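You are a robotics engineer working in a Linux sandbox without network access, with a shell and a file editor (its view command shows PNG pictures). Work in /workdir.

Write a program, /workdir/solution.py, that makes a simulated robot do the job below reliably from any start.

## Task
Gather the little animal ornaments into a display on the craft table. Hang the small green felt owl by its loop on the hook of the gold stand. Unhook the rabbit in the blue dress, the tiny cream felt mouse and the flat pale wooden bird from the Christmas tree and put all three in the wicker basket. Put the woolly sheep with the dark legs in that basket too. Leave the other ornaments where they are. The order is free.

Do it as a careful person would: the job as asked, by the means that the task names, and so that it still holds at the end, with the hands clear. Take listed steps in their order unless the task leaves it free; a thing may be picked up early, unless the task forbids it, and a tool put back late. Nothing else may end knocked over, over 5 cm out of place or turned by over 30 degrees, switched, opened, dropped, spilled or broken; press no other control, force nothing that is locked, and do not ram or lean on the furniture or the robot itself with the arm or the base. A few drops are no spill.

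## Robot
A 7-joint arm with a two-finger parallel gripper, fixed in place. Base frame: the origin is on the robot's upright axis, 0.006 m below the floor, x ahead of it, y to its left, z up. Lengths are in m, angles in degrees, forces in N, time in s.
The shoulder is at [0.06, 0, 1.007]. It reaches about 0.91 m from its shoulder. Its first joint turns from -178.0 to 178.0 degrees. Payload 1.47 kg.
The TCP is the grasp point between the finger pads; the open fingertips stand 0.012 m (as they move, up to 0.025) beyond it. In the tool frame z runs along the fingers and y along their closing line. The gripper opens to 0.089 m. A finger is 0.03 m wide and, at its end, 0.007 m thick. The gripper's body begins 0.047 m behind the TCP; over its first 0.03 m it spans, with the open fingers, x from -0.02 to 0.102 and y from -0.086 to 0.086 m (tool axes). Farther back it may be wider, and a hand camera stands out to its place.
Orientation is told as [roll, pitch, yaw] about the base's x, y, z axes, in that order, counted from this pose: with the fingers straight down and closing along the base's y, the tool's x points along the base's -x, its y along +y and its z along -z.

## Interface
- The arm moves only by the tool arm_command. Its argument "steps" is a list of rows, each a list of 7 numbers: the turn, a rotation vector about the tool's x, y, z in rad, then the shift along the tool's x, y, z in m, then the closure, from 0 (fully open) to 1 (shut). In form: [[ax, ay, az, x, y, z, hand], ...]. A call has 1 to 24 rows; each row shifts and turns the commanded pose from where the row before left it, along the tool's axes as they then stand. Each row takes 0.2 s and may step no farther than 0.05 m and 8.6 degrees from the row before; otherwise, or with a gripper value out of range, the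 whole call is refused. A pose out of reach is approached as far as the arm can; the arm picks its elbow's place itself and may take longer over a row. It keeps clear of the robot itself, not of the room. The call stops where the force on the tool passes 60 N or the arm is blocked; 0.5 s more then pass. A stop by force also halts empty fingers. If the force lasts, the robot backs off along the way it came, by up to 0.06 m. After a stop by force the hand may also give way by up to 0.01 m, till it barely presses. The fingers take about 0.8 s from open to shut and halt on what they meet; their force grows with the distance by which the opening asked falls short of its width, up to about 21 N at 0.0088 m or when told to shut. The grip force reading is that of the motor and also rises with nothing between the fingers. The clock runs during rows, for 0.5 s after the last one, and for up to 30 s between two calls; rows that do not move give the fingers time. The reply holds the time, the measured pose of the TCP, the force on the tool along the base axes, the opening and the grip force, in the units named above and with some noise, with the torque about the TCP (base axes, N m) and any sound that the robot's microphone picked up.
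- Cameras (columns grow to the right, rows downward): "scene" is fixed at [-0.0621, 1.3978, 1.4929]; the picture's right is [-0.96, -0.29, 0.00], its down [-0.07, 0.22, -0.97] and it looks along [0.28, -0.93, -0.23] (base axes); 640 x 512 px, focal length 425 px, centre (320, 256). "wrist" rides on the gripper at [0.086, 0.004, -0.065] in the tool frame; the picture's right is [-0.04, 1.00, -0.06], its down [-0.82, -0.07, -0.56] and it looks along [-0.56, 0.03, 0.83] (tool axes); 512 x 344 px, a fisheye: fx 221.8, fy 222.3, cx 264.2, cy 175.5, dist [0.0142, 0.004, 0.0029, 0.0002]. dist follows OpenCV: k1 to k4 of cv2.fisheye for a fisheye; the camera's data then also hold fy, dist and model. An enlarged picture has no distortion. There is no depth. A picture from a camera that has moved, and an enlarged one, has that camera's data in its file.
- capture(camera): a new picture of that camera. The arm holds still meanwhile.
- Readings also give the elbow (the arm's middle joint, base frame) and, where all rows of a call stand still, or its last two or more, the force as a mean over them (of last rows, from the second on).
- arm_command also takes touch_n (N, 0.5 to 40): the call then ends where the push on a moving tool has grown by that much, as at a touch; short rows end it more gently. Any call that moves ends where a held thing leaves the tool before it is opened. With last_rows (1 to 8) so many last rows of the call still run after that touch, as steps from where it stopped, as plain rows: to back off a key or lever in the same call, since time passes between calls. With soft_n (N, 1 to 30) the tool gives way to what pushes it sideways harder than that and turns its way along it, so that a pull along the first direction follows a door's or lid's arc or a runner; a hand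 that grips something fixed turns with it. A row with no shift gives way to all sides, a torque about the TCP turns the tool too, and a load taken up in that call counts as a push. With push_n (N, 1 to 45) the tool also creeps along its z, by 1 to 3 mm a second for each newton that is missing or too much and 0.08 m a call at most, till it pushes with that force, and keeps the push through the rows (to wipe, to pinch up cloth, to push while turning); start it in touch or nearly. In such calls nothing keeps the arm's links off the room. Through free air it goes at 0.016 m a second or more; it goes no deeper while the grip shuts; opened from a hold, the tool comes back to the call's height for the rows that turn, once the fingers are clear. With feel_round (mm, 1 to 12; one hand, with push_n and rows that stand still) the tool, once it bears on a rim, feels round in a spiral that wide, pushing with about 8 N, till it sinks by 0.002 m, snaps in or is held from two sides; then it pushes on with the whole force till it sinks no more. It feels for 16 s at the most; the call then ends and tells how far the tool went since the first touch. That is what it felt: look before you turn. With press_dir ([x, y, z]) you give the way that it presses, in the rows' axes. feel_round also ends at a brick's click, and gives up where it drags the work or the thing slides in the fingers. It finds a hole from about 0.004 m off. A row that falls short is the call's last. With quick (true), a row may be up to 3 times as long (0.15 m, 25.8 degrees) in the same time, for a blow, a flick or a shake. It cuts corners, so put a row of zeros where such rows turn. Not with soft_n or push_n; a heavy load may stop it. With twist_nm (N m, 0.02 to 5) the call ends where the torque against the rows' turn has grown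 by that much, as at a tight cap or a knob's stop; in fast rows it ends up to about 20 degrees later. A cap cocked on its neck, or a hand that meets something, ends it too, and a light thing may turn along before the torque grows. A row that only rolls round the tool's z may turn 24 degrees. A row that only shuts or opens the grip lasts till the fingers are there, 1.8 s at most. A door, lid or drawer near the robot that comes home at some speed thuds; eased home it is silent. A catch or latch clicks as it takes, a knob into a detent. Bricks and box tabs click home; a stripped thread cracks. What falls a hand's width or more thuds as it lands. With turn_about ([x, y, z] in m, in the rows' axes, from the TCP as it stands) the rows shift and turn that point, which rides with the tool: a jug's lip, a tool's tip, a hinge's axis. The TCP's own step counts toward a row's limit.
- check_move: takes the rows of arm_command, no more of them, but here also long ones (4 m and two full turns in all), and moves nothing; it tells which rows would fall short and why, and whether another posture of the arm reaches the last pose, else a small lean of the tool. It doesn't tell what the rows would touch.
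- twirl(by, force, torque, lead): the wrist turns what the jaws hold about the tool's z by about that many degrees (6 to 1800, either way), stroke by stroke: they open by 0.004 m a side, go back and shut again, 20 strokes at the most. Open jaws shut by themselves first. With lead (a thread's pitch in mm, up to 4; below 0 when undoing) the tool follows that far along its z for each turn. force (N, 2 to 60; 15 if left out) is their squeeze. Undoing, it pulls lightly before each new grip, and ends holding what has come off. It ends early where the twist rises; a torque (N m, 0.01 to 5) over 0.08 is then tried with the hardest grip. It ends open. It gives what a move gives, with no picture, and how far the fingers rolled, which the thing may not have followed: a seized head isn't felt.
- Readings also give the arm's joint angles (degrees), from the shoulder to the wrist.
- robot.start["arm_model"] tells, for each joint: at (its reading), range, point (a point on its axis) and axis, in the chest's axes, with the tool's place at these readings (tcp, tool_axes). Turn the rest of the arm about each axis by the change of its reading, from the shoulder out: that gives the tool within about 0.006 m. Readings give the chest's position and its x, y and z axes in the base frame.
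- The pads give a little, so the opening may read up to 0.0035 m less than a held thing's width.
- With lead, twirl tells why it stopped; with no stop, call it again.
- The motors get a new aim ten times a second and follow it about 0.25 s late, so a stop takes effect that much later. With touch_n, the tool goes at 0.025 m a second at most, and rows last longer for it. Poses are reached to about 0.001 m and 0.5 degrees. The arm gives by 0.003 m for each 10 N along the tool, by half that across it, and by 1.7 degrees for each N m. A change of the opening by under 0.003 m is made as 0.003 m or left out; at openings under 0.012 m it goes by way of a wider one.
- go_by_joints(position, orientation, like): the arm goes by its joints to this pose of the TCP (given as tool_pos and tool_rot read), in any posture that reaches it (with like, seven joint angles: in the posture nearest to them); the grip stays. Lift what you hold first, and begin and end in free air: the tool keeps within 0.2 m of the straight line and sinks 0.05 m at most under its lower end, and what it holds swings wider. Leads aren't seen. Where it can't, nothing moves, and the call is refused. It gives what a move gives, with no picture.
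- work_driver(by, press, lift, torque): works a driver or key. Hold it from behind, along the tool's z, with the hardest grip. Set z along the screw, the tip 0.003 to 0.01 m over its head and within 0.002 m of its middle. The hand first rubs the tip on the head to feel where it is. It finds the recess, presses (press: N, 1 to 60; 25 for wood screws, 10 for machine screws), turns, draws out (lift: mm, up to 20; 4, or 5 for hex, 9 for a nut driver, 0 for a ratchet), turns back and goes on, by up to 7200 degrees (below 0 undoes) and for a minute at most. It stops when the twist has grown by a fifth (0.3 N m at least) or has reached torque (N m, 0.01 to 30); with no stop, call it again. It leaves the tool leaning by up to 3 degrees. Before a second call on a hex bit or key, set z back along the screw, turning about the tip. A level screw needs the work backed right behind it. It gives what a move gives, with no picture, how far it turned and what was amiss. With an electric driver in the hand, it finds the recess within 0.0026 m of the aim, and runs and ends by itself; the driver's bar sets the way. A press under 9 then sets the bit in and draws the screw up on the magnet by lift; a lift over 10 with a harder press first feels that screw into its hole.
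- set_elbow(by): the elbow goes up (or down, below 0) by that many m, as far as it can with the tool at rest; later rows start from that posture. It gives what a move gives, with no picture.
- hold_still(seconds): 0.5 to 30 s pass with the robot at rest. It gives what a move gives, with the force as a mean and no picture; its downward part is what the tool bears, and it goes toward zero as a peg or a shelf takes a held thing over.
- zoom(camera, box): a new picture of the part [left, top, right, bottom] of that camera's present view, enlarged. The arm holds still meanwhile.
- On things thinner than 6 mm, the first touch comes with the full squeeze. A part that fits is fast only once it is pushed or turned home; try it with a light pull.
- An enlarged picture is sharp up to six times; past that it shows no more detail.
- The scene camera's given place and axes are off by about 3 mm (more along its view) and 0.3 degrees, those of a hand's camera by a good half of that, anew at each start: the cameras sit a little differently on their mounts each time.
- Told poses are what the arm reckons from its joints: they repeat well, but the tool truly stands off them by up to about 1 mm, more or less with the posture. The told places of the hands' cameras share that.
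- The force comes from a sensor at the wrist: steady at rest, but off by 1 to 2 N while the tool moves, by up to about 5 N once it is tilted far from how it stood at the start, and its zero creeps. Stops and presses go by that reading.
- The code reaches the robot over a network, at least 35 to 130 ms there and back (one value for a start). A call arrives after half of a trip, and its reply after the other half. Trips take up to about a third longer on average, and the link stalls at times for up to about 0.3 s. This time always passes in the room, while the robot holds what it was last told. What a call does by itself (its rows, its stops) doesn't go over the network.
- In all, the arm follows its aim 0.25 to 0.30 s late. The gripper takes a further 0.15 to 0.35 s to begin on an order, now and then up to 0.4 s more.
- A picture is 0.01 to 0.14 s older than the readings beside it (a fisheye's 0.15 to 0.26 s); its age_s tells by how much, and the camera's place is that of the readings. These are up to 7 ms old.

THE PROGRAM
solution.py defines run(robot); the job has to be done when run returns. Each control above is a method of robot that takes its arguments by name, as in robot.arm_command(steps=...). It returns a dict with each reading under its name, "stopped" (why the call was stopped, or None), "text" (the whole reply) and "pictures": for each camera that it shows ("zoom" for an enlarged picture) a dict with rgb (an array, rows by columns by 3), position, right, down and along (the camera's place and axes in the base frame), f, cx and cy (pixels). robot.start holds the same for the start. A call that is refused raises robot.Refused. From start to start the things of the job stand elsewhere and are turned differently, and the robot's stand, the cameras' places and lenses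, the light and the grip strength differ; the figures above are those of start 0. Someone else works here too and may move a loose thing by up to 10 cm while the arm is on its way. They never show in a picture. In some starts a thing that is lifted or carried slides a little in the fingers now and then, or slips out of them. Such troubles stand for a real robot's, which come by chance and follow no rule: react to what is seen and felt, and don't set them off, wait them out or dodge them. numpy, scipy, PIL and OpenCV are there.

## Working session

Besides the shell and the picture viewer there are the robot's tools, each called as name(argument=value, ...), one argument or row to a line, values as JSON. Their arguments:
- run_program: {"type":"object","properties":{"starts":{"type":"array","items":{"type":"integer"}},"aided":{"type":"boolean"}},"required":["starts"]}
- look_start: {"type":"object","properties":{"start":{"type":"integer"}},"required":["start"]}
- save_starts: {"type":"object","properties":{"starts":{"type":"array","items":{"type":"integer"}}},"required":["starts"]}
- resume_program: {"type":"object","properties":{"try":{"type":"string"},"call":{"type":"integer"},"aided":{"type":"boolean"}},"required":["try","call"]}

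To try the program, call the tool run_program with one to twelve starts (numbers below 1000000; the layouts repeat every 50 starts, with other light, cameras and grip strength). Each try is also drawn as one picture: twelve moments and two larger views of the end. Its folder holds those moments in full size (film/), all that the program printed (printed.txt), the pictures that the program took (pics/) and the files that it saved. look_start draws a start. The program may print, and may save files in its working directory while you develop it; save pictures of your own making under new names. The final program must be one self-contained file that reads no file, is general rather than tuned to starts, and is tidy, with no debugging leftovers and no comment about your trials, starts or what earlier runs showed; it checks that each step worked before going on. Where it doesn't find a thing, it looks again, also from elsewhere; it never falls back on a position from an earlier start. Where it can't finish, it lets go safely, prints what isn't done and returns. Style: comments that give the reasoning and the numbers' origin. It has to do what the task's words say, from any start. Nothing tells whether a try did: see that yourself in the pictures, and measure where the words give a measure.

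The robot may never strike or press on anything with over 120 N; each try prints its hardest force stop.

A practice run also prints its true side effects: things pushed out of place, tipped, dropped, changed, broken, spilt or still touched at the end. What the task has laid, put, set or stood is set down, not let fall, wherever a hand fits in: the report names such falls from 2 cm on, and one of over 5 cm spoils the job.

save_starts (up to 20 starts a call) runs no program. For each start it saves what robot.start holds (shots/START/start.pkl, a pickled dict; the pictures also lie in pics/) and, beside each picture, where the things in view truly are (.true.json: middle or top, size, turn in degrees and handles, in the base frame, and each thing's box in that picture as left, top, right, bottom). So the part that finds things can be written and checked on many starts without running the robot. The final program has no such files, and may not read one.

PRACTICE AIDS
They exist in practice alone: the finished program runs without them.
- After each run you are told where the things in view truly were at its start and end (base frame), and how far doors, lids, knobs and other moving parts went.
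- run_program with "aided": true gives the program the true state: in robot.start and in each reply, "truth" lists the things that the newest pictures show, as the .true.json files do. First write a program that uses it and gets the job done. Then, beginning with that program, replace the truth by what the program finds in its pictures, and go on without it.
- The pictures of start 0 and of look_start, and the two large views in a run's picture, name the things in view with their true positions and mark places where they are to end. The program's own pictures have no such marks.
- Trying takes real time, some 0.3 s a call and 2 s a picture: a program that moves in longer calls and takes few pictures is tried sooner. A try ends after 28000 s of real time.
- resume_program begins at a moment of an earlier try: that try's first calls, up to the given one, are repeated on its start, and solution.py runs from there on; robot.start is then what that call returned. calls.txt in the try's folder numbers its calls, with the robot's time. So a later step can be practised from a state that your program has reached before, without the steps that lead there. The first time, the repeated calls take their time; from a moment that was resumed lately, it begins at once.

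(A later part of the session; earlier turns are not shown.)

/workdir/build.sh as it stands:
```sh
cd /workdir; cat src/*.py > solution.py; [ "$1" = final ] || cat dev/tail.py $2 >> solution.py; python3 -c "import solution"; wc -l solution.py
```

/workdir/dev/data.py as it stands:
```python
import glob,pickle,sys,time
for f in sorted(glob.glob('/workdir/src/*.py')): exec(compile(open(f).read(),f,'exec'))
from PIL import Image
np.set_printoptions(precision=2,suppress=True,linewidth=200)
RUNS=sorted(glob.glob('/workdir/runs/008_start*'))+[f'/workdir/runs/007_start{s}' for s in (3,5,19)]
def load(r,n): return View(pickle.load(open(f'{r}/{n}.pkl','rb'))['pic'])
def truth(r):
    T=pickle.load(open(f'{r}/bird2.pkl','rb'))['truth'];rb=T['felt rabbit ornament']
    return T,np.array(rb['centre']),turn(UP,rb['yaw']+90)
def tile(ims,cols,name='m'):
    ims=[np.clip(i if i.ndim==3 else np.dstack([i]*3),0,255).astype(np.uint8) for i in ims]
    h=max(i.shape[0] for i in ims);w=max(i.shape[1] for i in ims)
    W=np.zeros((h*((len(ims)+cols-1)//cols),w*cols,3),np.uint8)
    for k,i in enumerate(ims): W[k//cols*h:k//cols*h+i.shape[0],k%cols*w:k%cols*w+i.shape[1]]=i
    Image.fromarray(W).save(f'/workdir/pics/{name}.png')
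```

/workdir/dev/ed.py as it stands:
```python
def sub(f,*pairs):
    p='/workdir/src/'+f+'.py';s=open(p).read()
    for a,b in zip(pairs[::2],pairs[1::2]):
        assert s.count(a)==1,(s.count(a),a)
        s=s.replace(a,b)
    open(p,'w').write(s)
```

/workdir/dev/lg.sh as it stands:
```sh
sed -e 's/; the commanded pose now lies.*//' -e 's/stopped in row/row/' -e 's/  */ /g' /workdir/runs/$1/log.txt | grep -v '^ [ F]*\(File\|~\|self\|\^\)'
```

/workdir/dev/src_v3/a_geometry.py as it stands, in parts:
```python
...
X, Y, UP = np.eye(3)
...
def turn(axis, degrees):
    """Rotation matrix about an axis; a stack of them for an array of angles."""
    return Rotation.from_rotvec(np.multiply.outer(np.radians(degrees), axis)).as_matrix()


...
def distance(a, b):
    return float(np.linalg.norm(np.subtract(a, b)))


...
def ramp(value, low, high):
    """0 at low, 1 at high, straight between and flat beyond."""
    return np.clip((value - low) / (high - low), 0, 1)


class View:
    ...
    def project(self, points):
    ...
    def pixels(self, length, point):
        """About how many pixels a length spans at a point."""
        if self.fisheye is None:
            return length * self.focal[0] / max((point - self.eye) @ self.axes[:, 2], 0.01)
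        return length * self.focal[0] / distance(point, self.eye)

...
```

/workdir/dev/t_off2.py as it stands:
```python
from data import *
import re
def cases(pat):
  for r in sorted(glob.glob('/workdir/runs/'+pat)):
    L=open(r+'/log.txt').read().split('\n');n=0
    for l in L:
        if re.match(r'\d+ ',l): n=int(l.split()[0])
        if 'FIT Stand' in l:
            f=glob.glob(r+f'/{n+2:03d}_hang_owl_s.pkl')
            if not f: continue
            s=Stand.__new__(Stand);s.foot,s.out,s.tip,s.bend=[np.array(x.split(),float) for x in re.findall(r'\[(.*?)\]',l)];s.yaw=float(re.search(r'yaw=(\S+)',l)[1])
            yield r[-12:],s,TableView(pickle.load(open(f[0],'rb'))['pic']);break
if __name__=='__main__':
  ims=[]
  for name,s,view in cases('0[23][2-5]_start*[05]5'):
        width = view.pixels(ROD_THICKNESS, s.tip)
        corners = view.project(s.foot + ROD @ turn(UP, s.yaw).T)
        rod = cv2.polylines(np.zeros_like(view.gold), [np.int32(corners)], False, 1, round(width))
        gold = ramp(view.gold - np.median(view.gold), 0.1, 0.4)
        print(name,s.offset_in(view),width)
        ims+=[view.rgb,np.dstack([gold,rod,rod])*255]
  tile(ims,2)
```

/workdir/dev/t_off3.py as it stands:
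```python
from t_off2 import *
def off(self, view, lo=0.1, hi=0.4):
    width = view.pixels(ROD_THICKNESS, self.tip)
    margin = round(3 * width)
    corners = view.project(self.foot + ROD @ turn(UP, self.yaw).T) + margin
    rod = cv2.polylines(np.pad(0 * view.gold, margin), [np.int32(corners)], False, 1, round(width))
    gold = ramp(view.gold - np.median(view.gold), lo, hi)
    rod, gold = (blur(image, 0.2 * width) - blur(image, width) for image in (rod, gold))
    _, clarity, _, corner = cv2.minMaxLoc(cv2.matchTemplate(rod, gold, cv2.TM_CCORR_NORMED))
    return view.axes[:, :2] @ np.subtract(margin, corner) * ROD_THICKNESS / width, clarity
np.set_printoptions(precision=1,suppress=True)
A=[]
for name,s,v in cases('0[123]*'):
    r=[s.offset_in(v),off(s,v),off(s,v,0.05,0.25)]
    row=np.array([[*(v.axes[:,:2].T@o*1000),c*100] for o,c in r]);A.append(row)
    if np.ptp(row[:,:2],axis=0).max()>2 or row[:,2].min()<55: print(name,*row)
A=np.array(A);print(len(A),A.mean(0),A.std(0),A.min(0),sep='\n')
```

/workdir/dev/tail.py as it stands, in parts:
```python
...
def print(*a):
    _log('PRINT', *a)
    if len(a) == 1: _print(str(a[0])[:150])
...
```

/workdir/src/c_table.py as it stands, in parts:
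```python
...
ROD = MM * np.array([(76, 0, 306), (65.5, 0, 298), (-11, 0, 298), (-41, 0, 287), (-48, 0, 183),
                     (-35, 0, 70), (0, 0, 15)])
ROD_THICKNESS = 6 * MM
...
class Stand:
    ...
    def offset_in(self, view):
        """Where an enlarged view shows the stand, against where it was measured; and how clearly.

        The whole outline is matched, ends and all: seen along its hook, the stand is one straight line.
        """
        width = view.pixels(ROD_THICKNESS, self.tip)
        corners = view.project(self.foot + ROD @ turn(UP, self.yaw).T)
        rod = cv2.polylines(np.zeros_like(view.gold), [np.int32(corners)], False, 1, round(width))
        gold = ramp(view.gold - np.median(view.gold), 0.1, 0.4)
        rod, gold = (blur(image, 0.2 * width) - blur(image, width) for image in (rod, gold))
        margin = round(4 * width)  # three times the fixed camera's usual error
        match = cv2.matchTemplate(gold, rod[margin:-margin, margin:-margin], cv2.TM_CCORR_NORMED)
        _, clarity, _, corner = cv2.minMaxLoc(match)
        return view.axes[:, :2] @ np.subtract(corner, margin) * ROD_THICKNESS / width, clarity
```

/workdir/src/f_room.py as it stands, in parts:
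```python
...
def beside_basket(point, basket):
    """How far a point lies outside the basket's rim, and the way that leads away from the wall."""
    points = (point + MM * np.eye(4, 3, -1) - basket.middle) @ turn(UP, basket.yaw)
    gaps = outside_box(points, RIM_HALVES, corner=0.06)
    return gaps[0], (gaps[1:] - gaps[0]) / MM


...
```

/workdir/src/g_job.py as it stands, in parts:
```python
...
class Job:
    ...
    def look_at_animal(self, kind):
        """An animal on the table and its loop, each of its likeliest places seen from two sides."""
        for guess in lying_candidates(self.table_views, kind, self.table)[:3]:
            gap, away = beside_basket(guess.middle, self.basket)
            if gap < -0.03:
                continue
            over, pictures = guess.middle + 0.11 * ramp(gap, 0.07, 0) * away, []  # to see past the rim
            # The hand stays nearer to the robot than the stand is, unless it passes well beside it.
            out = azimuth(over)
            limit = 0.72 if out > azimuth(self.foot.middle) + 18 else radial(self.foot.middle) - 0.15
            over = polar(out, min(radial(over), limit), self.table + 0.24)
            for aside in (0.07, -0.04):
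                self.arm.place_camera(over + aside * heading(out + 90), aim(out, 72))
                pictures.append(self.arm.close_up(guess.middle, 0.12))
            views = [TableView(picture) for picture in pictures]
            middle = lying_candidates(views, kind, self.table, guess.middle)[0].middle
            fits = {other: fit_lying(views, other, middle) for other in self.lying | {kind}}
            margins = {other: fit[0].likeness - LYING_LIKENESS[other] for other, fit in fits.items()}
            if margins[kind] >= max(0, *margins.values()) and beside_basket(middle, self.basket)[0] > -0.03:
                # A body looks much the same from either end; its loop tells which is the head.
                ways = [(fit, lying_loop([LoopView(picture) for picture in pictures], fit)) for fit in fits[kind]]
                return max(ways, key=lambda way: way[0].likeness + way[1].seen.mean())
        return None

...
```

```bash
cd /workdir/dev && cat > t_off4.py <<'E'
from t_off2 import *
ims=[]
for p in ['032_start168','011_start21','034_start166','032_start157']:
  for name,s,view in cases(p):
        width = view.pixels(ROD_THICKNESS, s.tip)
        corners = view.project(s.foot + ROD @ turn(UP, s.yaw).T)
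        rod = cv2.polylines(np.zeros_like(view.gold), [np.int32(corners)], False, 1, round(width))
        gold = ramp(view.gold - np.median(view.gold), 0.1, 0.4)
        print(name,view.size,width)
        ims+=[cv2.resize(i,(320,320)) for i in (view.rgb,np.dstack([gold,rod,rod])*255)]
tile(ims,4)
E
python3 t_off4.py; grep -h threaded ../runs/03[1-4]*/log.txt | head -60
```

```text
032_start168 [640 512] 19.03044138424088
/011_start21 [640 512] 19.33541140608677
034_start166 [640 512] 19.23970895844957
032_start157 [640 512] 18.95586750077927
PRINT threaded [-0.001 -0.001 -0.   ] [ 0.001 -0.002 -0.   ] 0.849221408367157
PRINT threaded [0.    0.    0.001] [ 0.    -0.     0.001] 0.9131882190704346
PRINT threaded [-0.     0.001 -0.001] [ 0.002 -0.001  0.001] 0.8612735867500305
PRINT threaded [-0.    -0.001 -0.002] [-0.001  0.002 -0.001] 0.9205471873283386
PRINT threaded [-0.005 -0.002  0.002] [0.001 0.002 0.004] 0.9338873624801636
PRINT threaded [ 0.001 -0.    -0.001] [ 0.002 -0.002  0.   ] 0.8063679337501526
PRINT threaded [-0.001  0.001 -0.   ] [ 0.001 -0.003 -0.002] 0.8583952784538269
PRINT threaded [ 0.001 -0.    -0.001] [ 0.003 -0.002  0.001] 0.8352679014205933
PRINT threaded [-0.002 -0.     0.   ] [ 0.001 -0.001  0.   ] 0.898730456829071
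PRINT threaded [-0.001 -0.001  0.001] [ 0.004 -0.003  0.004] 0.8266005516052246
PRINT threaded [ 0.    -0.     0.001] [ 0.003 -0.001  0.001] 0.9047137498855591
PRINT threaded [-0.001  0.001  0.001] [ 0.001 -0.003 -0.   ] 0.8149266839027405
PRINT threaded [-0.001  0.     0.001] [ 0.001 -0.002 -0.001] 0.9130295515060425
PRINT threaded [-0.001  0.     0.   ] [ 0.003 -0.001  0.001] 0.9309797883033752
PRINT threaded [ 0.002 -0.002 -0.002] [ 0.003 -0.001  0.003] 0.9522029161453247
PRINT threaded [-0.     0.001  0.   ] [ 0.003 -0.003 -0.001] 0.8303186893463135
PRINT threaded [-0.001  0.     0.001] [-0.001 -0.002 -0.002] 0.866611897945404
PRINT threaded [ 0.005 -0.003 -0.004] [ 0.003 -0.003 -0.001] 0.8400735855102539
PRINT threaded [ 0.006 -0.003 -0.003] [ 0.004 -0.001  0.002] 0.8933750987052917
PRINT threaded [-0.005  0.006 -0.003] [ 0.003 -0.004  0.   ] 0.892132043838501
PRINT threaded [ 0. -0.  0.] [ 0.004 -0.005  0.001] 0.8481427431106567
PRINT threaded [ 0.003 -0.002 -0.002] [-0.001 -0.001 -0.002] 0.8356963992118835
PRINT threaded [-0.002  0.007 -0.011] [-0.001 -0.003 -0.001] 0.9022152423858643
PRINT threaded [ 0.002 -0.012  0.011] [-0.006 -0.023 -0.001] 0.9682065844535828
PRINT threaded [0.    0.015 0.004] [-0.    -0.003  0.001] 0.9187018275260925
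PRINT threaded [ 0.     0.015 -0.01 ] [-0.    -0.003  0.001] 0.9094666838645935
PRINT threaded [ 0.001  0.015 -0.001] [-0.    -0.003  0.   ] 0.9006631970405579
PRINT threaded [-0.    -0.001 -0.007] [ 0.001 -0.005  0.003] 0.944717288017273
PRINT threaded [0. 0. 0.] [ 0.    -0.003 -0.   ] 0.8288137316703796
PRINT threaded [ 0.003  0.    -0.001] [-0.    -0.001 -0.001] 0.9251424074172974
PRINT threaded [-0.002  0.002 -0.001] [ 0.003 -0.001  0.002] 0.780389130115509
PRINT threaded [-0.003  0.002 -0.   ] [ 0.005 -0.005  0.001] 0.8264964818954468
```

View /workdir/pics/m.png

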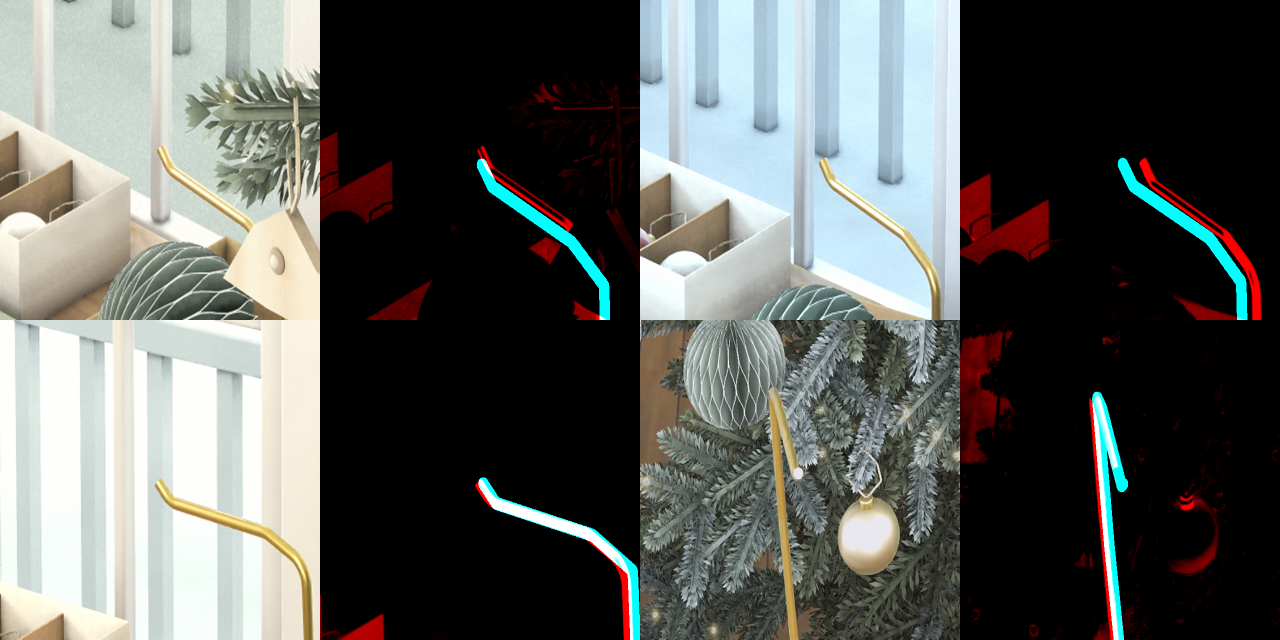

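```bash
cd /workdir/dev && python3 - <<'E'
from ed import *
sub('c_table','''        margin = round(4 * width)  # three times the fixed camera's usual error
        match = cv2.matchTemplate(gold, rod[margin:-margin, margin:-margin], cv2.TM_CCORR_NORMED)
''','''        # The search goes three times as far as the fixed camera's usual error. The outline's top is never cut off.
        margin = round(4 * width)
        match = cv2.matchTemplate(np.pad(gold, ((margin, 0), (0, 0))), rod[:-margin, margin:-margin],
                                  cv2.TM_CCORR_NORMED)
''')
E
python3 t_off3.py 2>&1 | tail -24; sh lg.sh 033_start152 | grep -n "FIT\|PRINT" | cut -c1-170 | head -70
```

```text
/011_start21 [12.4  0.3 82.7] [ 9.3 -2.2 72.9] [ 9.3 -2.5 62.3]
s/017_start9 [ 5.5  4.3 83.9] [ 5.5  4.3 85.4] [ 5.2  1.5 70.9]
/021_start62 [ 1.2 -1.9 87.7] [ 1.2 -1.6 87.7] [ 0.9 -3.7 74.8]
/023_start55 [ 6.3 -3.1 96.1] [ 3.8 -1.9 92.5] [ 4.1 -2.2 88.2]
025_start111 [ 2.8  4.9 85.4] [ 2.8  4.3 85.2] [ 2.5  2.5 69.8]
031_start111 [ 2.8  3.2 83.2] [ 2.8  2.2 83.3] [ 2.5  0.3 67.9]
032_start157 [-2.8 -3.2 79.9] [-3.5 -7.  80.8] [-3.2 -4.4 66.2]
032_start168 [-0.3 -7.3 65.6] [-0.3 -7.3 46.6] [-0.  -7.6 38.6]
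033_start152 [ 2.8 -7.5 83.6] [ 2.8 -8.1 86. ] [ 3.1 -5.6 79.3]
033_start168 [ 5.2 -4.3 72.9] [ 5.5 -4.  57.5] [ 5.5 -4.3 46.4]
034_start155 [ 0.3 -2.8 79.1] [ 0.3 -3.4 81.6] [ 0.  -5.6 73.7]
034_start166 [-2.2 -0.3 97.7] [-4.4 -1.2 92.4] [-4.4 -1.2 91.8]
034_start168 [ 6.1 -4.3 74.7] [ 6.1 -4.3 59.5] [ 6.5 -4.3 47.5]
65
[[ 1.6 -1.6 84.5]
 [ 1.4 -1.7 84.3]
 [ 1.3 -1.8 76.8]]
[[ 4.1  5.   7.3]
 [ 3.8  4.9  8.2]
 [ 3.8  4.9 10.1]]
[[ -5.9 -12.1  65.6]
 [ -5.6 -12.4  46.6]
 [ -5.6 -11.8  38.6]]
6: FIT Lying foot/1 likeness=0.81 middle=[0.521 0.454 0.756] yaw=21.81 origin=[0.521 0.454 0.756]
7: FIT Lying foot/1 likeness=0.43 middle=[0.219 0.54 0.756] yaw=154.41 origin=[0.219 0.54 0.756]
14: FIT Lying basket/4 likeness=0.72 middle=[0.158 0.459 0.851] yaw=348.83 origin=[0.158 0.459 0.851]
15: FIT Lying basket/4 likeness=0.59 middle=[0.137 0.46 0.844] yaw=168.64 origin=[0.137 0.46 0.844]
16: FIT Lying foot/4 likeness=0.87 middle=[0.517 0.45 0.784] yaw=338.97 origin=[0.517 0.45 0.784]
17: FIT Lying foot/4 likeness=0.72 middle=[0.51 0.465 0.776] yaw=373.37 origin=[0.51 0.465 0.776]
19: FIT Lying basket/1 likeness=0.73 middle=[0.159 0.458 0.851] yaw=348.44 origin=[0.159 0.458 0.851]
20: FIT Lying basket/1 likeness=0.54 middle=[0.153 0.474 0.851] yaw=183.47 origin=[0.153 0.474 0.851]
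21: FIT Lying owl/4 likeness=0.72 middle=[0.375 0.327 0.788] yaw=316.37 origin=[0.393 0.31 0.788]
22: FIT Lying owl/4 likeness=0.68 middle=[0.313 0.217 0.786] yaw=50.23 origin=[0.33 0.236 0.786]
25: FIT Lying owl/2 likeness=0.73 middle=[0.376 0.329 0.783] yaw=314.75 origin=[0.394 0.311 0.783]
26: FIT Lying owl/2 likeness=0.59 middle=[0.316 0.219 0.783] yaw=60.34 origin=[0.328 0.241 0.783]
27: FIT Lying fit:owl/2 likeness=0.73 middle=[0.376 0.329 0.782] yaw=313.77 origin=[0.393 0.311 0.782]
28: FIT Lying fit:sheep/2 likeness=0.49 middle=[0.376 0.334 0.781] yaw=217.18 origin=[0.358 0.324 0.781]
29: FIT Loop lying_loop knot=[0.393 0.312 0.785] seen=[0.422 0.478]
30: FIT Loop lying_loop knot=[0.359 0.348 0.776] seen=[0.243 0.039]
32: FIT Lying fit:owl/1 likeness=0.72 middle=[0.377 0.333 0.782] yaw=314.78 origin=[0.395 0.315 0.782]
41:PRINT trouble it slipped from the fingers
60: FIT Lying basket/4 likeness=0.7 middle=[0.16 0.457 0.855] yaw=169.91 origin=[0.16 0.457 0.855]
61: FIT Lying basket/4 likeness=0.7 middle=[0.161 0.456 0.856] yaw=170.94 origin=[0.161 0.456 0.856]
62: FIT Lying foot/4 likeness=0.87 middle=[0.508 0.448 0.787] yaw=208.31 origin=[0.508 0.448 0.787]
63: FIT Lying foot/4 likeness=0.83 middle=[0.522 0.449 0.781] yaw=386.61 origin=[0.522 0.449 0.781]
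64:PRINT --- owl
68: FIT Stand score=0.9 foot=[0.523 0.457 0.764] yaw=119.24 out=[-0.489 0.873 0. ] tip=[0.486 0.524 1.07 ] bend=[0.491 0.515 1.062]
69:PRINT scene [-0.002 -0.003 0.006] 0.8385443687438965
70: FIT Lying owl/4 likeness=0.53 middle=[0.311 0.334 0.79 ] yaw=340.3 origin=[0.335 0.326 0.79 ]
71: FIT Lying owl/4 likeness=0.48 middle=[0.312 0.218 0.793] yaw=55.61 origin=[0.327 0.239 0.793]
74: FIT Lying owl/2 likeness=0.58 middle=[0.311 0.334 0.791] yaw=335.1 origin=[0.334 0.323 0.791]
75: FIT Lying owl/2 likeness=0.57 middle=[0.315 0.217 0.782] yaw=56.65 origin=[0.329 0.238 0.782]
76: FIT Lying fit:owl/2 likeness=0.6 middle=[0.31 0.335 0.787] yaw=338.16 origin=[0.333 0.326 0.787]
77: FIT Lying fit:sheep/2 likeness=0.38 middle=[0.311 0.337 0.782] yaw=251.88 origin=[0.302 0.319 0.782]
78: FIT Loop lying_loop knot=[0.333 0.326 0.781] seen=[0.374 0.375]
79: FIT Loop lying_loop knot=[0.291 0.349 0.79 ] seen=[0.058 0.193]
86: FIT Lying owl/4 likeness=0.53 middle=[0.311 0.334 0.79 ] yaw=340.3 origin=[0.335 0.326 0.79 ]
87: FIT Lying owl/4 likeness=0.48 middle=[0.312 0.218 0.793] yaw=55.61 origin=[0.327 0.239 0.793]
90: FIT Lying owl/2 likeness=0.69 middle=[0.314 0.355 0.784] yaw=341.9 origin=[0.339 0.347 0.784]
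91: FIT Lying owl/2 likeness=0.56 middle=[0.314 0.218 0.782] yaw=60.68 origin=[0.327 0.24 0.782]
92: FIT Lying fit:owl/2 likeness=0.69 middle=[0.315 0.355 0.784] yaw=341.96 origin=[0.339 0.347 0.784]
93: FIT Lying fit:sheep/2 likeness=0.43 middle=[0.319 0.356 0.788] yaw=256.4 origin=[0.317 0.337 0.788]
94: FIT Loop lying_loop knot=[0.339 0.347 0.781] seen=[0.439 0.664]
95: FIT Loop lying_loop knot=[0.291 0.352 0.789] seen=[0.137 0.226]
104:PRINT The owl: it slipped from the fingers.
125: FIT Lying basket/4 likeness=0.71 middle=[0.158 0.458 0.856] yaw=168.11 origin=[0.158 0.458 0.856]
126: FIT Lying basket/4 likeness=0.71 middle=[0.161 0.458 0.856] yaw=351.33 origin=[0.161 0.458 0.856]
127: FIT Lying foot/4 likeness=0.88 middle=[0.514 0.449 0.791] yaw=495.07 origin=[0.514 0.449 0.791]
128: FIT Lying foot/4 likeness=0.87 middle=[0.519 0.455 0.78 ] yaw=291.28 origin=[0.519 0.455 0.78 ]
132: FIT Stand score=0.9 foot=[0.521 0.458 0.765] yaw=119.15 out=[-0.487 0.873 0. ] tip=[0.484 0.524 1.071] bend=[0.489 0.515 1.063]
133:PRINT scene [-0.001 -0.003 0.006] 0.8301141262054443
134: FIT Lying owl/4 likeness=0.52 middle=[0.316 0.218 0.786] yaw=416.02 origin=[0.33 0.239 0.786]
135: FIT Lying owl/4 likeness=0.4 middle=[0.491 0.703 0.784] yaw=123.77 origin=[0.477 0.724 0.784]
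138: FIT Lying owl/2 likeness=0.68 middle=[0.313 0.218 0.78 ] yaw=43.05 origin=[0.332 0.235 0.78 ]
139: FIT Lying owl/2 likeness=0.35 middle=[0.235 0.169 0.773] yaw=225.45 origin=[0.217 0.151 0.773]
140: FIT Lying fit:owl/2 likeness=0.68 middle=[0.313 0.218 0.78 ] yaw=403.3 origin=[0.332 0.235 0.78 ]
141: FIT Lying fit:sheep/2 likeness=0.74 middle=[0.31 0.217 0.781] yaw=322.99 origin=[0.324 0.203 0.781]
144: FIT Lying owl/2 likeness=0.0 middle=[0.355 0.67 0.784] yaw=0.0 origin=[0.38 0.67 0.784]
145: FIT Lying owl/2 likeness=0.0 middle=[0.355 0.715 0.784] yaw=0.0 origin=[0.38 0.715 0.784]
146: FIT Lying fit:owl/2 likeness=0.0 middle=[0.355 0.67 0.784] yaw=0.0 origin=[0.38 0.67 0.784]
147: FIT Lying fit:sheep/2 likeness=0.0 middle=[0.355 0.67 0.784] yaw=0.0 origin=[0.375 0.673 0.784]
150: FIT Lying owl/2 likeness=0.4 middle=[0.214 0.66 0.768] yaw=375.72 origin=[0.238 0.666 0.768]
151: FIT Lying owl/2 likeness=0.39 middle=[0.227 0.74 0.775] yaw=134.99 origin=[0.209 0.758 0.775]
152: FIT Lying fit:owl/2 likeness=0.42 middle=[0.214 0.659 0.766] yaw=203.64 origin=[0.19 0.649 0.766]
153: FIT Lying fit:sheep/2 likeness=0.3 middle=[0.215 0.663 0.769] yaw=287.62 origin=[0.218 0.643 0.769]
160: FIT Lying basket/4 likeness=0.72 middle=[0.159 0.462 0.853] yaw=529.48 origin=[0.159 0.462 0.853]
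161: FIT Lying basket/4 likeness=0.71 middle=[0.159 0.463 0.855] yaw=171.77 origin=[0.159 0.463 0.855]
162: FIT Lying foot/4 likeness=0.87 middle=[0.517 0.453 0.783] yaw=256.48 origin=[0.517 0.453 0.783]
163: FIT Lying foot/4 likeness=0.79 middle=[0.51 0.441 0.785] yaw=390.05 origin=[0.51 0.441 0.785]
164: FIT Lying owl/4 likeness=0.67 middle=[0.313 0.218 0.784] yaw=412.59 origin=[0.329 0.238 0.784]
165: FIT Lying owl/4 likeness=0.6 middle=[0.549 0.487 0.774] yaw=320.21 origin=[0.569 0.471 0.774]
168: FIT Lying owl/2 likeness=0.69 middle=[0.313 0.218 0.78 ] yaw=43.6 origin=[0.331 0.235 0.78 ]
169: FIT Lying owl/2 likeness=0.29 middle=[0.305 0.126 0.773] yaw=227.42 origin=[0.287 0.108 0.773]
```

```bash
cd /workdir/dev && python3 - <<'E'
from ed import *
sub('g_job','''            if margins[kind] >= max(0, *margins.values()) and beside_basket(middle, self.basket)[0] > -0.03:
''','''            # Glints on the stand's foot look a little like a pale animal.
            least = 0.08 if distance(middle, self.foot.middle) < 0.055 else 0
            if margins[kind] >= max(least, *margins.values()) and beside_basket(middle, self.basket)[0] > -0.03:
''')
E
cd .. && sh build.sh && cp -r src dev/src_v4
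```

```text
1499 solution.py
```

run_program(
  starts=[116,102,200,201,204,206,209,213,214,215,220,221],
)

```text
start 116: the program ran to its end; ended at 460 s after 296 calls; force stops 0; side effects: none; picture: runs/035_start116/film.png
truly, at the start (base frame, m): felt owl ornament middle [0.464, 0.419, 0.767], turned 44.0 degrees; display stand hook top [0.565, 0.597, 1.056], turned -142.0 degrees; wooden bird ornament middle [0.581, -0.125, 1.385], turned -47.0 degrees; wicker basket middle [0.226, 0.515, 0.803], turned 131.0 degrees; felt rabbit ornament middle [0.637, -0.189, 1.584], turned -47.0 degrees; felt mouse ornament middle [0.617, -0.109, 1.512], turned -47.0 degrees; felt sheep ornament middle [0.395, 0.316, 0.766], turned 45.0 degrees; large lace bow middle [0.486, -0.223, 1.12], turned -47.0 degrees; large ribbon bow middle [0.506, -0.303, 1.233], turned -47.0 degrees; pink paper honeycomb drop middle [0.544, -0.297, 1.058], turned -47.0 degrees; teal paper honeycomb ball middle [0.753, 0.089, 1.297], turned -47.0 degrees; knitted skate ornament middle [0.568, -0.354, 1.319], turned -47.0 degrees
truly, at the end (base frame, m): felt owl ornament middle [0.56, 0.603, 1.017], turned 158.0 degrees; display stand hook top [0.565, 0.597, 1.056], turned -142.0 degrees; wooden bird ornament middle [0.31, 0.467, 0.771], turned 125.0 degrees; wicker basket middle [0.23, 0.519, 0.803], turned 131.0 degrees; felt rabbit ornament middle [0.243, 0.503, 0.788], turned 55.0 degrees; felt mouse ornament middle [0.276, 0.508, 0.775], turned 110.0 degrees; felt sheep ornament middle [0.255, 0.549, 0.774], turned 153.0 degrees
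truly, parts that move: green fold-out ornament cover turns from 0 (shut) to 355 (open) degrees: -0 at the start, -0 to -0 on the way, -0 at the end; brown fold-out ornament cover turns from 0 (shut) to 355 (open) degrees: 354.8 at the start, 354.8 to 354.8 on the way, 354.8 at the end; right table drawer slides from 0 (shut) to 320 (open) mm: 0 at the start, 0 to 0 on the way, 0 at the end
The owl: it slipped from the fingers.
All five animals are in their places.

start 102: the program ran to its end; ended at 410 s after 253 calls; force stops 0; side effects: none; picture: runs/035_start102/film.png
truly, at the start (base frame, m): felt owl ornament middle [0.392, 0.319, 0.782], turned 47.0 degrees; display stand hook top [0.502, 0.495, 1.071], turned -152.0 degrees; wicker basket middle [0.162, 0.462, 0.817], turned -10.0 degrees; felt rabbit ornament middle [0.591, -0.28, 1.598], turned -45.0 degrees; felt mouse ornament middle [0.568, -0.202, 1.526], turned -45.0 degrees; felt sheep ornament middle [0.321, 0.209, 0.781], turned 51.0 degrees; large lace bow middle [0.442, -0.322, 1.135], turned -45.0 degrees; teal paper honeycomb ball middle [0.695, 0.002, 1.311], turned -45.0 degrees; large ribbon bow middle [0.465, -0.401, 1.247], turned -45.0 degrees; pink paper honeycomb drop middle [0.503, -0.393, 1.072], turned -45.0 degrees
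truly, at the end (base frame, m): felt owl ornament middle [0.496, 0.506, 1.031], turned 144.0 degrees; display stand hook top [0.502, 0.495, 1.071], turned -152.0 degrees; wooden bird ornament middle [0.045, 0.531, 0.808], turned -46.0 degrees; wicker basket middle [0.124, 0.507, 0.817], turned -10.0 degrees; felt rabbit ornament middle [0.157, 0.502, 0.818], turned 113.0 degrees; felt mouse ornament middle [0.11, 0.534, 0.789], turned 126.0 degrees; felt sheep ornament middle [0.162, 0.506, 0.788], turned 174.0 degrees
truly, parts that move: green fold-out ornament cover turns from 0 (shut) to 355 (open) degrees: -0 at the start, -0 to -0 on the way, -0 at the end
All five animals are in their places.

start 200: the program ran to its end; ended at 376 s after 251 calls; force stops 0; side effects: none; picture: runs/035_start200/film.png
truly, at the start (base frame, m): felt owl ornament middle [0.328, 0.456, 0.779], turned 53.0 degrees; display stand hook top [0.444, 0.634, 1.068], turned -121.0 degrees; wicker basket middle [0.071, 0.564, 0.814], turned 137.0 degrees; felt rabbit ornament middle [0.587, -0.119, 1.596], turned -39.0 degrees; felt mouse ornament middle [0.556, -0.043, 1.524], turned -39.0 degrees; felt sheep ornament middle [0.273, 0.346, 0.779], turned 56.0 degrees; large lace bow middle [0.443, -0.175, 1.133], turned -39.0 degrees; large ribbon bow middle [0.474, -0.251, 1.245], turned -39.0 degrees; teal paper honeycomb ball middle [0.662, 0.172, 1.309], turned -39.0 degrees; pink paper honeycomb drop middle [0.511, -0.239, 1.07], turned -39.0 degrees; knitted skate ornament middle [0.543, -0.292, 1.331], turned -39.0 degrees
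truly, at the end (base frame, m): felt owl ornament middle [0.434, 0.641, 1.029], turned 180.0 degrees; display stand hook top [0.444, 0.634, 1.068], turned -121.0 degrees; wooden bird ornament middle [0.158, 0.537, 0.782], turned 137.0 degrees; wicker basket middle [0.074, 0.566, 0.814], turned 137.0 degrees; felt rabbit ornament middle [0.084, 0.55, 0.806], turned 53.0 degrees; felt mouse ornament middle [0.073, 0.598, 0.787], turned 112.0 degrees; felt sheep ornament middle [0.091, 0.561, 0.786], turned -35.0 degrees
truly, parts that move: green fold-out ornament cover turns from 0 (shut) to 355 (open) degrees: -0 at the start, -0 to -0 on the way, -0 at the end; right table drawer slides from 0 (shut) to 320 (open) mm: 0 at the start, 0 to 0 on the way, 0 at the end; brown fold-out ornament cover turns from 0 (shut) to 355 (open) degrees: 354.8 at the start, 354.8 to 354.8 on the way, 354.8 at the end
All five animals are in their places.

start 201: the program ran to its end; ended at 402 s after 252 calls; force stops 0; side effects: none; picture: runs/035_start201/film.png
truly, at the start (base frame, m): felt owl ornament middle [0.468, 0.384, 0.77], turned 44.0 degrees; display stand hook top [0.575, 0.567, 1.058], turned -122.0 degrees; wicker basket middle [0.232, 0.564, 0.805], turned -59.0 degrees; felt rabbit ornament middle [0.643, -0.223, 1.586], turned -47.0 degrees; felt mouse ornament middle [0.623, -0.143, 1.514], turned -47.0 degrees; felt sheep ornament middle [0.4, 0.281, 0.769], turned 45.0 degrees; large lace bow middle [0.492, -0.258, 1.123], turned -47.0 degrees; large ribbon bow middle [0.512, -0.338, 1.235], turned -47.0 degrees; pink paper honeycomb drop middle [0.55, -0.332, 1.06], turned -47.0 degrees; teal paper honeycomb ball middle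 [0.758, 0.054, 1.299], turned -47.0 degrees
truly, at the end (base frame, m): felt owl ornament middle [0.588, 0.559, 1.019], turned 169.0 degrees; display stand hook top [0.575, 0.567, 1.058], turned -122.0 degrees; wooden bird ornament middle [0.297, 0.516, 0.772], turned 136.0 degrees; wicker basket middle [0.232, 0.565, 0.805], turned -59.0 degrees; felt rabbit ornament middle [0.235, 0.542, 0.787], turned 4.0 degrees; felt mouse ornament middle [0.277, 0.548, 0.777], turned 104.0 degrees; felt sheep ornament middle [0.257, 0.59, 0.777], turned 119.0 degrees
truly, parts that move: green fold-out ornament cover turns from 0 (shut) to 355 (open) degrees: -0 at the start, -0 to -0 on the way, -0 at the end; brown fold-out ornament cover turns from 0 (shut) to 355 (open) degrees: 354.8 at the start, 354.8 to 354.8 on the way, 354.8 at the end
All five animals are in their places.

start 204: the program ran to its end; ended at 396 s after 253 calls; force stops 0; side effects: none; picture: runs/035_start204/film.png
truly, at the start (base frame, m): felt owl ornament middle [0.536, 0.017, 0.783], turned 2.0 degrees; display stand hook top [0.754, 0.037, 1.072], turned -177.0 degrees; wooden bird ornament middle [0.259, -0.466, 1.401], turned -89.0 degrees; wicker basket middle [0.524, 0.333, 0.817], turned 80.0 degrees; felt rabbit ornament middle [0.258, -0.551, 1.6], turned -89.0 degrees; felt mouse ornament middle [0.296, -0.479, 1.528], turned -89.0 degrees; felt sheep ornament middle [0.416, -0.014, 0.782], turned 3.0 degrees
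truly, at the end (base frame, m): felt owl ornament middle [0.753, 0.048, 1.033], turned 121.0 degrees; display stand hook top [0.754, 0.037, 1.072], turned -177.0 degrees; wooden bird ornament middle [0.484, 0.242, 0.785], turned 106.0 degrees; wicker basket middle [0.525, 0.335, 0.817], turned 80.0 degrees; felt rabbit ornament middle [0.522, 0.351, 0.802], turned -7.0 degrees; felt mouse ornament middle [0.543, 0.282, 0.79], turned 36.0 degrees; felt sheep ornament middle [0.563, 0.346, 0.79], turned 77.0 degrees
truly, parts that move: green fold-out ornament cover turns from 0 (shut) to 355 (open) degrees: -0 at the start, -0 to -0 on the way, -0 at the end; brown fold-out ornament cover turns from 0 (shut) to 355 (open) degrees: 354.8 at the start, 354.8 to 354.8 on the way, 354.8 at the end
All five animals are in their places.

start 206: the program ran to its end; ended at 401 s after 252 calls; force stops 0; side effects: none; picture: runs/035_start206/film.png
truly, at the start (base frame, m): felt owl ornament middle [0.432, 0.42, 0.781], turned 47.0 degrees; display stand hook top [0.551, 0.572, 1.07], turned -129.0 degrees; wicker basket middle [0.22, 0.553, 0.817], turned -56.0 degrees; felt rabbit ornament middle [0.642, -0.176, 1.598], turned -44.0 degrees; felt mouse ornament middle [0.617, -0.097, 1.525], turned -44.0 degrees; felt sheep ornament middle [0.37, 0.313, 0.78], turned 49.0 degrees; large lace bow middle [0.494, -0.22, 1.134], turned -44.0 degrees; large ribbon bow middle [0.518, -0.298, 1.247], turned -44.0 degrees; pink paper honeycomb drop middle [0.556, -0.29, 1.072], turned -44.0 degrees; teal paper honeycomb ball middle [0.741, 0.108, 1.311], turned -44.0 degrees; knitted skate ornament middle [0.583, -0.345, 1.333], turned -44.0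 degrees
truly, at the end (base frame, m): felt owl ornament middle [0.545, 0.576, 1.031], turned 170.0 degrees; display stand hook top [0.551, 0.572, 1.07], turned -129.0 degrees; wooden bird ornament middle [0.293, 0.494, 0.784], turned 117.0 degrees; wicker basket middle [0.221, 0.554, 0.817], turned -56.0 degrees; felt rabbit ornament middle [0.221, 0.54, 0.802], turned -157.0 degrees; felt mouse ornament middle [0.265, 0.541, 0.788], turned 81.0 degrees; felt sheep ornament middle [0.249, 0.575, 0.788], turned 126.0 degrees
truly, parts that move: green fold-out ornament cover turns from 0 (shut) to 355 (open) degrees: -0 at the start, -0 to -0 on the way, -0 at the end; brown fold-out ornament cover turns from 0 (shut) to 355 (open) degrees: 354.8 at the start, 354.8 to 354.8 on the way, 354.8 at the end
All five animals are in their places.

start 209: the program ran to its end; ended at 396 s after 251 calls; force stops 0; side effects: none; picture: runs/035_start209/film.png
truly, at the start (base frame, m): felt owl ornament middle [0.41, 0.373, 0.772], turned 39.0 degrees; display stand hook top [0.538, 0.527, 1.061], turned -145.0 degrees; wooden bird ornament middle [0.483, -0.178, 1.39], turned -52.0 degrees; wicker basket middle [0.187, 0.542, 0.808], turned 32.0 degrees; felt rabbit ornament middle [0.534, -0.246, 1.588], turned -52.0 degrees; felt mouse ornament middle [0.521, -0.165, 1.516], turned -52.0 degrees; felt sheep ornament middle [0.333, 0.276, 0.771], turned 41.0 degrees; large lace bow middle [0.381, -0.269, 1.125], turned -52.0 degrees; teal paper honeycomb ball middle [0.672, 0.021, 1.301], turned -52.0 degrees; large ribbon bow middle [0.395, -0.35, 1.238], turned -52.0 degrees; pink paper honeycomb drop middle [0.433, -0.347, 1.062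], turned -52.0 degrees; knitted skate ornament middle [0.453, -0.406, 1.324], turned -52.0 degrees
truly, at the end (base frame, m): felt owl ornament middle [0.531, 0.535, 1.022], turned 161.0 degrees; display stand hook top [0.538, 0.527, 1.061], turned -145.0 degrees; wooden bird ornament middle [0.12, 0.477, 0.798], turned 93.0 degrees; wicker basket middle [0.186, 0.543, 0.808], turned 32.0 degrees; felt rabbit ornament middle [0.175, 0.55, 0.789], turned -81.0 degrees; felt mouse ornament middle [0.156, 0.557, 0.779], turned -169.0 degrees; felt sheep ornament middle [0.194, 0.568, 0.779], turned 25.0 degrees
truly, parts that move: green fold-out ornament cover turns from 0 (shut) to 355 (open) degrees: -0 at the start, -0 to -0 on the way, -0 at the end; brown fold-out ornament cover turns from 0 (shut) to 355 (open) degrees: 354.8 at the start, 354.8 to 354.8 on the way, 354.8 at the end
All five animals are in their places.

start 213: the program ran to its end; ended at 397 s after 251 calls; force stops 0; side effects: none; picture: runs/035_start213/film.png
truly, at the start (base frame, m): felt owl ornament middle [0.534, 0.034, 0.78], turned 7.0 degrees; display stand hook top [0.746, 0.093, 1.069], turned 164.0 degrees; wooden bird ornament middle [0.287, -0.462, 1.398], turned -86.0 degrees; wicker basket middle [0.425, 0.274, 0.816], turned 167.0 degrees; felt rabbit ornament middle [0.29, -0.547, 1.597], turned -86.0 degrees; felt mouse ornament middle [0.325, -0.473, 1.525], turned -86.0 degrees; felt sheep ornament middle [0.41, -0.001, 0.78], turned 13.0 degrees
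truly, at the end (base frame, m): felt owl ornament middle [0.749, 0.104, 1.03], turned 109.0 degrees; display stand hook top [0.746, 0.093, 1.069], turned 164.0 degrees; wooden bird ornament middle [0.344, 0.281, 0.807], turned 16.0 degrees; wicker basket middle [0.426, 0.274, 0.816], turned 167.0 degrees; felt rabbit ornament middle [0.409, 0.282, 0.796], turned -132.0 degrees; felt mouse ornament middle [0.47, 0.289, 0.788], turned 131.0 degrees; felt sheep ornament middle [0.438, 0.309, 0.788], turned 170.0 degrees
truly, parts that move: green fold-out ornament cover turns from 0 (shut) to 355 (open) degrees: -0 at the start, -0 to -0 on the way, -0 at the end; brown fold-out ornament cover turns from 0 (shut) to 355 (open) degrees: 354.8 at the start, 354.8 to 354.8 on the way, 354.8 at the end
All five animals are in their places.

start 214: the program ran to its end; ended at 441 s after 257 calls; force stops 0; side effects: rabbit is still touched; picture: runs/035_start214/film.png
truly, at the start (base frame, m): felt owl ornament middle [0.57, 0.015, 0.766], turned 0.0 degrees; display stand hook top [0.803, 0.018, 1.055], turned 163.0 degrees; wooden bird ornament middle [0.267, -0.451, 1.384], turned -93.0 degrees; wicker basket middle [0.535, 0.295, 0.799], turned 103.0 degrees; felt rabbit ornament middle [0.261, -0.536, 1.582], turned -93.0 degrees; felt mouse ornament middle [0.304, -0.466, 1.51], turned -92.0 degrees; felt sheep ornament middle [0.449, -0.008, 0.765], turned 3.0 degrees
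truly, at the end (base frame, m): felt owl ornament middle [0.57, 0.015, 0.766], turned 0.0 degrees; display stand hook top [0.803, 0.018, 1.055], turned 163.0 degrees; wooden bird ornament middle [0.558, 0.229, 0.791], turned 110.0 degrees; wicker basket middle [0.537, 0.296, 0.799], turned 103.0 degrees; felt rabbit ornament middle [0.538, 0.178, 0.912], turned -107.0 degrees; felt mouse ornament middle [0.571, 0.26, 0.773], turned 63.0 degrees; felt sheep ornament middle [0.573, 0.309, 0.773], turned 100.0 degrees; ornament display stand middle [0.792, -0.018, 0.908], turned 163.0 degrees; small green fold-out paper ornament middle [0.737, 0.397, 0.753], turned 163.0 degrees; green fold-out ornament cover middle [0.759, 0.406, 0.755], turned to -0.0 degrees (shut 0.0, open 355.0); mint paper honeycomb ball middle [0.961, 0.171, 0.813], turned 96.0 degrees
truly, parts that move: green fold-out ornament cover turns from 0 (shut) to 355 (open) degrees: -0 at the start, -0 to -0 on the way, -0 at the end; brown fold-out ornament cover turns from 0 (shut) to 355 (open) degrees: 354.8 at the start, 354.8 to 354.8 on the way, 354.8 at the end
The rabbit: the hand could not get down into the basket.
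The rabbit: the arm fell short of a pose.
On the way back: the arm fell short of a pose.
On the way back: the arm fell short of a pose.
On the way back: the arm fell short of a pose.
Stopped: the arm could not get back over the table.
Not done: the rabbit, the owl.

start 215: the program ran to its end; ended at 61 s after 37 calls; force stops 0; side effects: sheep is still touched; picture: runs/035_start215/film.png
truly, at the start (base frame, m): felt owl ornament middle [0.431, 0.313, 0.765], turned 46.0 degrees; display stand hook top [0.553, 0.463, 1.054], turned -117.0 degrees; wooden bird ornament middle [0.568, -0.226, 1.382], turned -45.0 degrees; wicker basket middle [0.152, 0.501, 0.799], turned 50.0 degrees; felt rabbit ornament middle [0.626, -0.288, 1.581], turned -45.0 degrees; felt mouse ornament middle [0.603, -0.209, 1.509], turned -45.0 degrees; felt sheep ornament middle [0.366, 0.208, 0.764], turned 47.0 degrees; large lace bow middle [0.477, -0.328, 1.118], turned -45.0 degrees; teal paper honeycomb ball middle [0.732, -0.006, 1.294], turned -45.0 degrees; large ribbon bow middle [0.5, -0.407, 1.23], turned -45.0 degrees; pink paper honeycomb drop middle [0.537, -0.4, 1.055], turned -45.0 degrees; knitted skate ornament middle [0.564, -0.456, 1.317], turned -45.0 degrees; mint bauble middle [0.689, -0.169, 1.576], turned -45.0 degrees; bauble middle [0.744, 0.156, 1.035], turned -45.0 degrees; large bead garland middle [0.692, -0.42, 1.214]
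truly, at the end (base frame, m): felt owl ornament middle [0.431, 0.313, 0.765], turned 46.0 degrees; display stand hook top [0.553, 0.463, 1.054], turned -117.0 degrees; wooden bird ornament middle [0.568, -0.226, 1.382], turned -45.0 degrees; wicker basket middle [0.152, 0.501, 0.799], turned 50.0 degrees; felt rabbit ornament middle [0.626, -0.288, 1.581], turned -45.0 degrees; felt mouse ornament middle [0.603, -0.209, 1.509], turned -45.0 degrees; felt sheep ornament middle [0.256, 0.409, 0.902], turned -51.0 degrees; small green fold-out paper ornament middle [0.298, 0.681, 0.752], turned -77.0 degrees; green fold-out ornament cover middle [0.279, 0.695, 0.754], turned to -0.0 degrees (shut 0.0, open 355.0); ornament display stand middle [0.587, 0.445, 0.906], turned -117.0 degrees; mint paper honeycomb ball middle [0.554, 0.693, 0.812], turned 151.0 degrees
truly, parts that move: green fold-out ornament cover turns from 0 (shut) to 355 (open) degrees: -0 at the start, -0 to -0 on the way, -0 at the end
The sheep: the arm fell short of a pose.
On the way back: the arm fell short of a pose.
On the way back: the arm fell short of a pose.
On the way back: the arm fell short of a pose.
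Stopped: the arm could not get back over the table.
Not done: the sheep, the mouse, the bird, the rabbit, the owl.

start 220: the program ran to its end; ended at 399 s after 251 calls; force stops 0; side effects: none; picture: runs/035_start220/film.png
truly, at the start (base frame, m): felt owl ornament middle [0.422, 0.374, 0.764], turned 42.0 degrees; display stand hook top [0.535, 0.528, 1.053], turned -126.0 degrees; wooden bird ornament middle [0.521, -0.173, 1.382], turned -49.0 degrees; wicker basket middle [0.214, 0.467, 0.798], turned 127.0 degrees; felt rabbit ornament middle [0.575, -0.239, 1.581], turned -49.0 degrees; felt mouse ornament middle [0.558, -0.159, 1.509], turned -49.0 degrees; felt sheep ornament middle [0.349, 0.273, 0.763], turned 43.0 degrees; large lace bow middle [0.423, -0.269, 1.117], turned -49.0 degrees; large ribbon bow middle [0.44, -0.349, 1.23], turned -49.0 degrees; teal paper honeycomb ball middle [0.7, 0.034, 1.294], turned -49.0 degrees; pink paper honeycomb drop middle [0.479, -0.345, 1.055], turned -49.0 degrees; knitted skate ornament middle [0.501, -0.402, 1.316], turned -49.0 degrees
truly, at the end (base frame, m): felt owl ornament middle [0.531, 0.531, 1.014], turned 168.0 degrees; display stand hook top [0.535, 0.528, 1.053], turned -126.0 degrees; wooden bird ornament middle [0.3, 0.417, 0.767], turned 112.0 degrees; wicker basket middle [0.214, 0.467, 0.798], turned 127.0 degrees; felt rabbit ornament middle [0.208, 0.45, 0.777], turned 87.0 degrees; felt mouse ornament middle [0.188, 0.414, 0.771], turned -174.0 degrees; felt sheep ornament middle [0.243, 0.487, 0.771], turned 133.0 degrees
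truly, parts that move: green fold-out ornament cover turns from 0 (shut) to 355 (open) degrees: -0 at the start, -0 to -0 on the way, -0 at the end
All five animals are in their places.

start 221: the program ran to its end; ended at 399 s after 251 calls; force stops 0; side effects: none; picture: runs/035_start221/film.png
truly, at the start (base frame, m): felt owl ornament middle [0.397, 0.402, 0.768], turned 46.0 degrees; display stand hook top [0.509, 0.559, 1.057], turned -150.0 degrees; wooden bird ornament middle [0.543, -0.135, 1.386], turned -44.0 degrees; wicker basket middle [0.181, 0.522, 0.802], turned -69.0 degrees; felt rabbit ornament middle [0.602, -0.196, 1.584], turned -44.0 degrees; felt mouse ornament middle [0.578, -0.117, 1.512], turned -44.0 degrees; felt sheep ornament middle [0.334, 0.296, 0.767], turned 48.0 degrees; large lace bow middle [0.453, -0.238, 1.121], turned -44.0 degrees; large ribbon bow middle [0.477, -0.317, 1.234], turned -44.0 degrees; teal paper honeycomb ball middle [0.703, 0.087, 1.297], turned -44.0 degrees; pink paper honeycomb drop middle [0.515, -0.309, 1.058], turned -44.0 degrees; knitted skate ornament middle [0.542, -0.365, 1.32], turned -44.0 degrees
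truly, at the end (base frame, m): felt owl ornament middle [0.503, 0.57, 1.018], turned 156.0 degrees; display stand hook top [0.509, 0.559, 1.057], turned -150.0 degrees; wooden bird ornament middle [0.162, 0.564, 0.775], turned 13.0 degrees; wicker basket middle [0.181, 0.522, 0.802], turned -69.0 degrees; felt rabbit ornament middle [0.178, 0.509, 0.799], turned 16.0 degrees; felt mouse ornament middle [0.199, 0.555, 0.775], turned 105.0 degrees; felt sheep ornament middle [0.19, 0.511, 0.775], turned -75.0 degrees
truly, parts that move: green fold-out ornament cover turns from 0 (shut) to 355 (open) degrees: -0 at the start, -0 to -0 on the way, -0 at the end; brown fold-out ornament cover turns from 0 (shut) to 355 (open) degrees: 354.8 at the start, 354.8 to 354.8 on the way, 354.8 at the end
All five animals are in their places.
```

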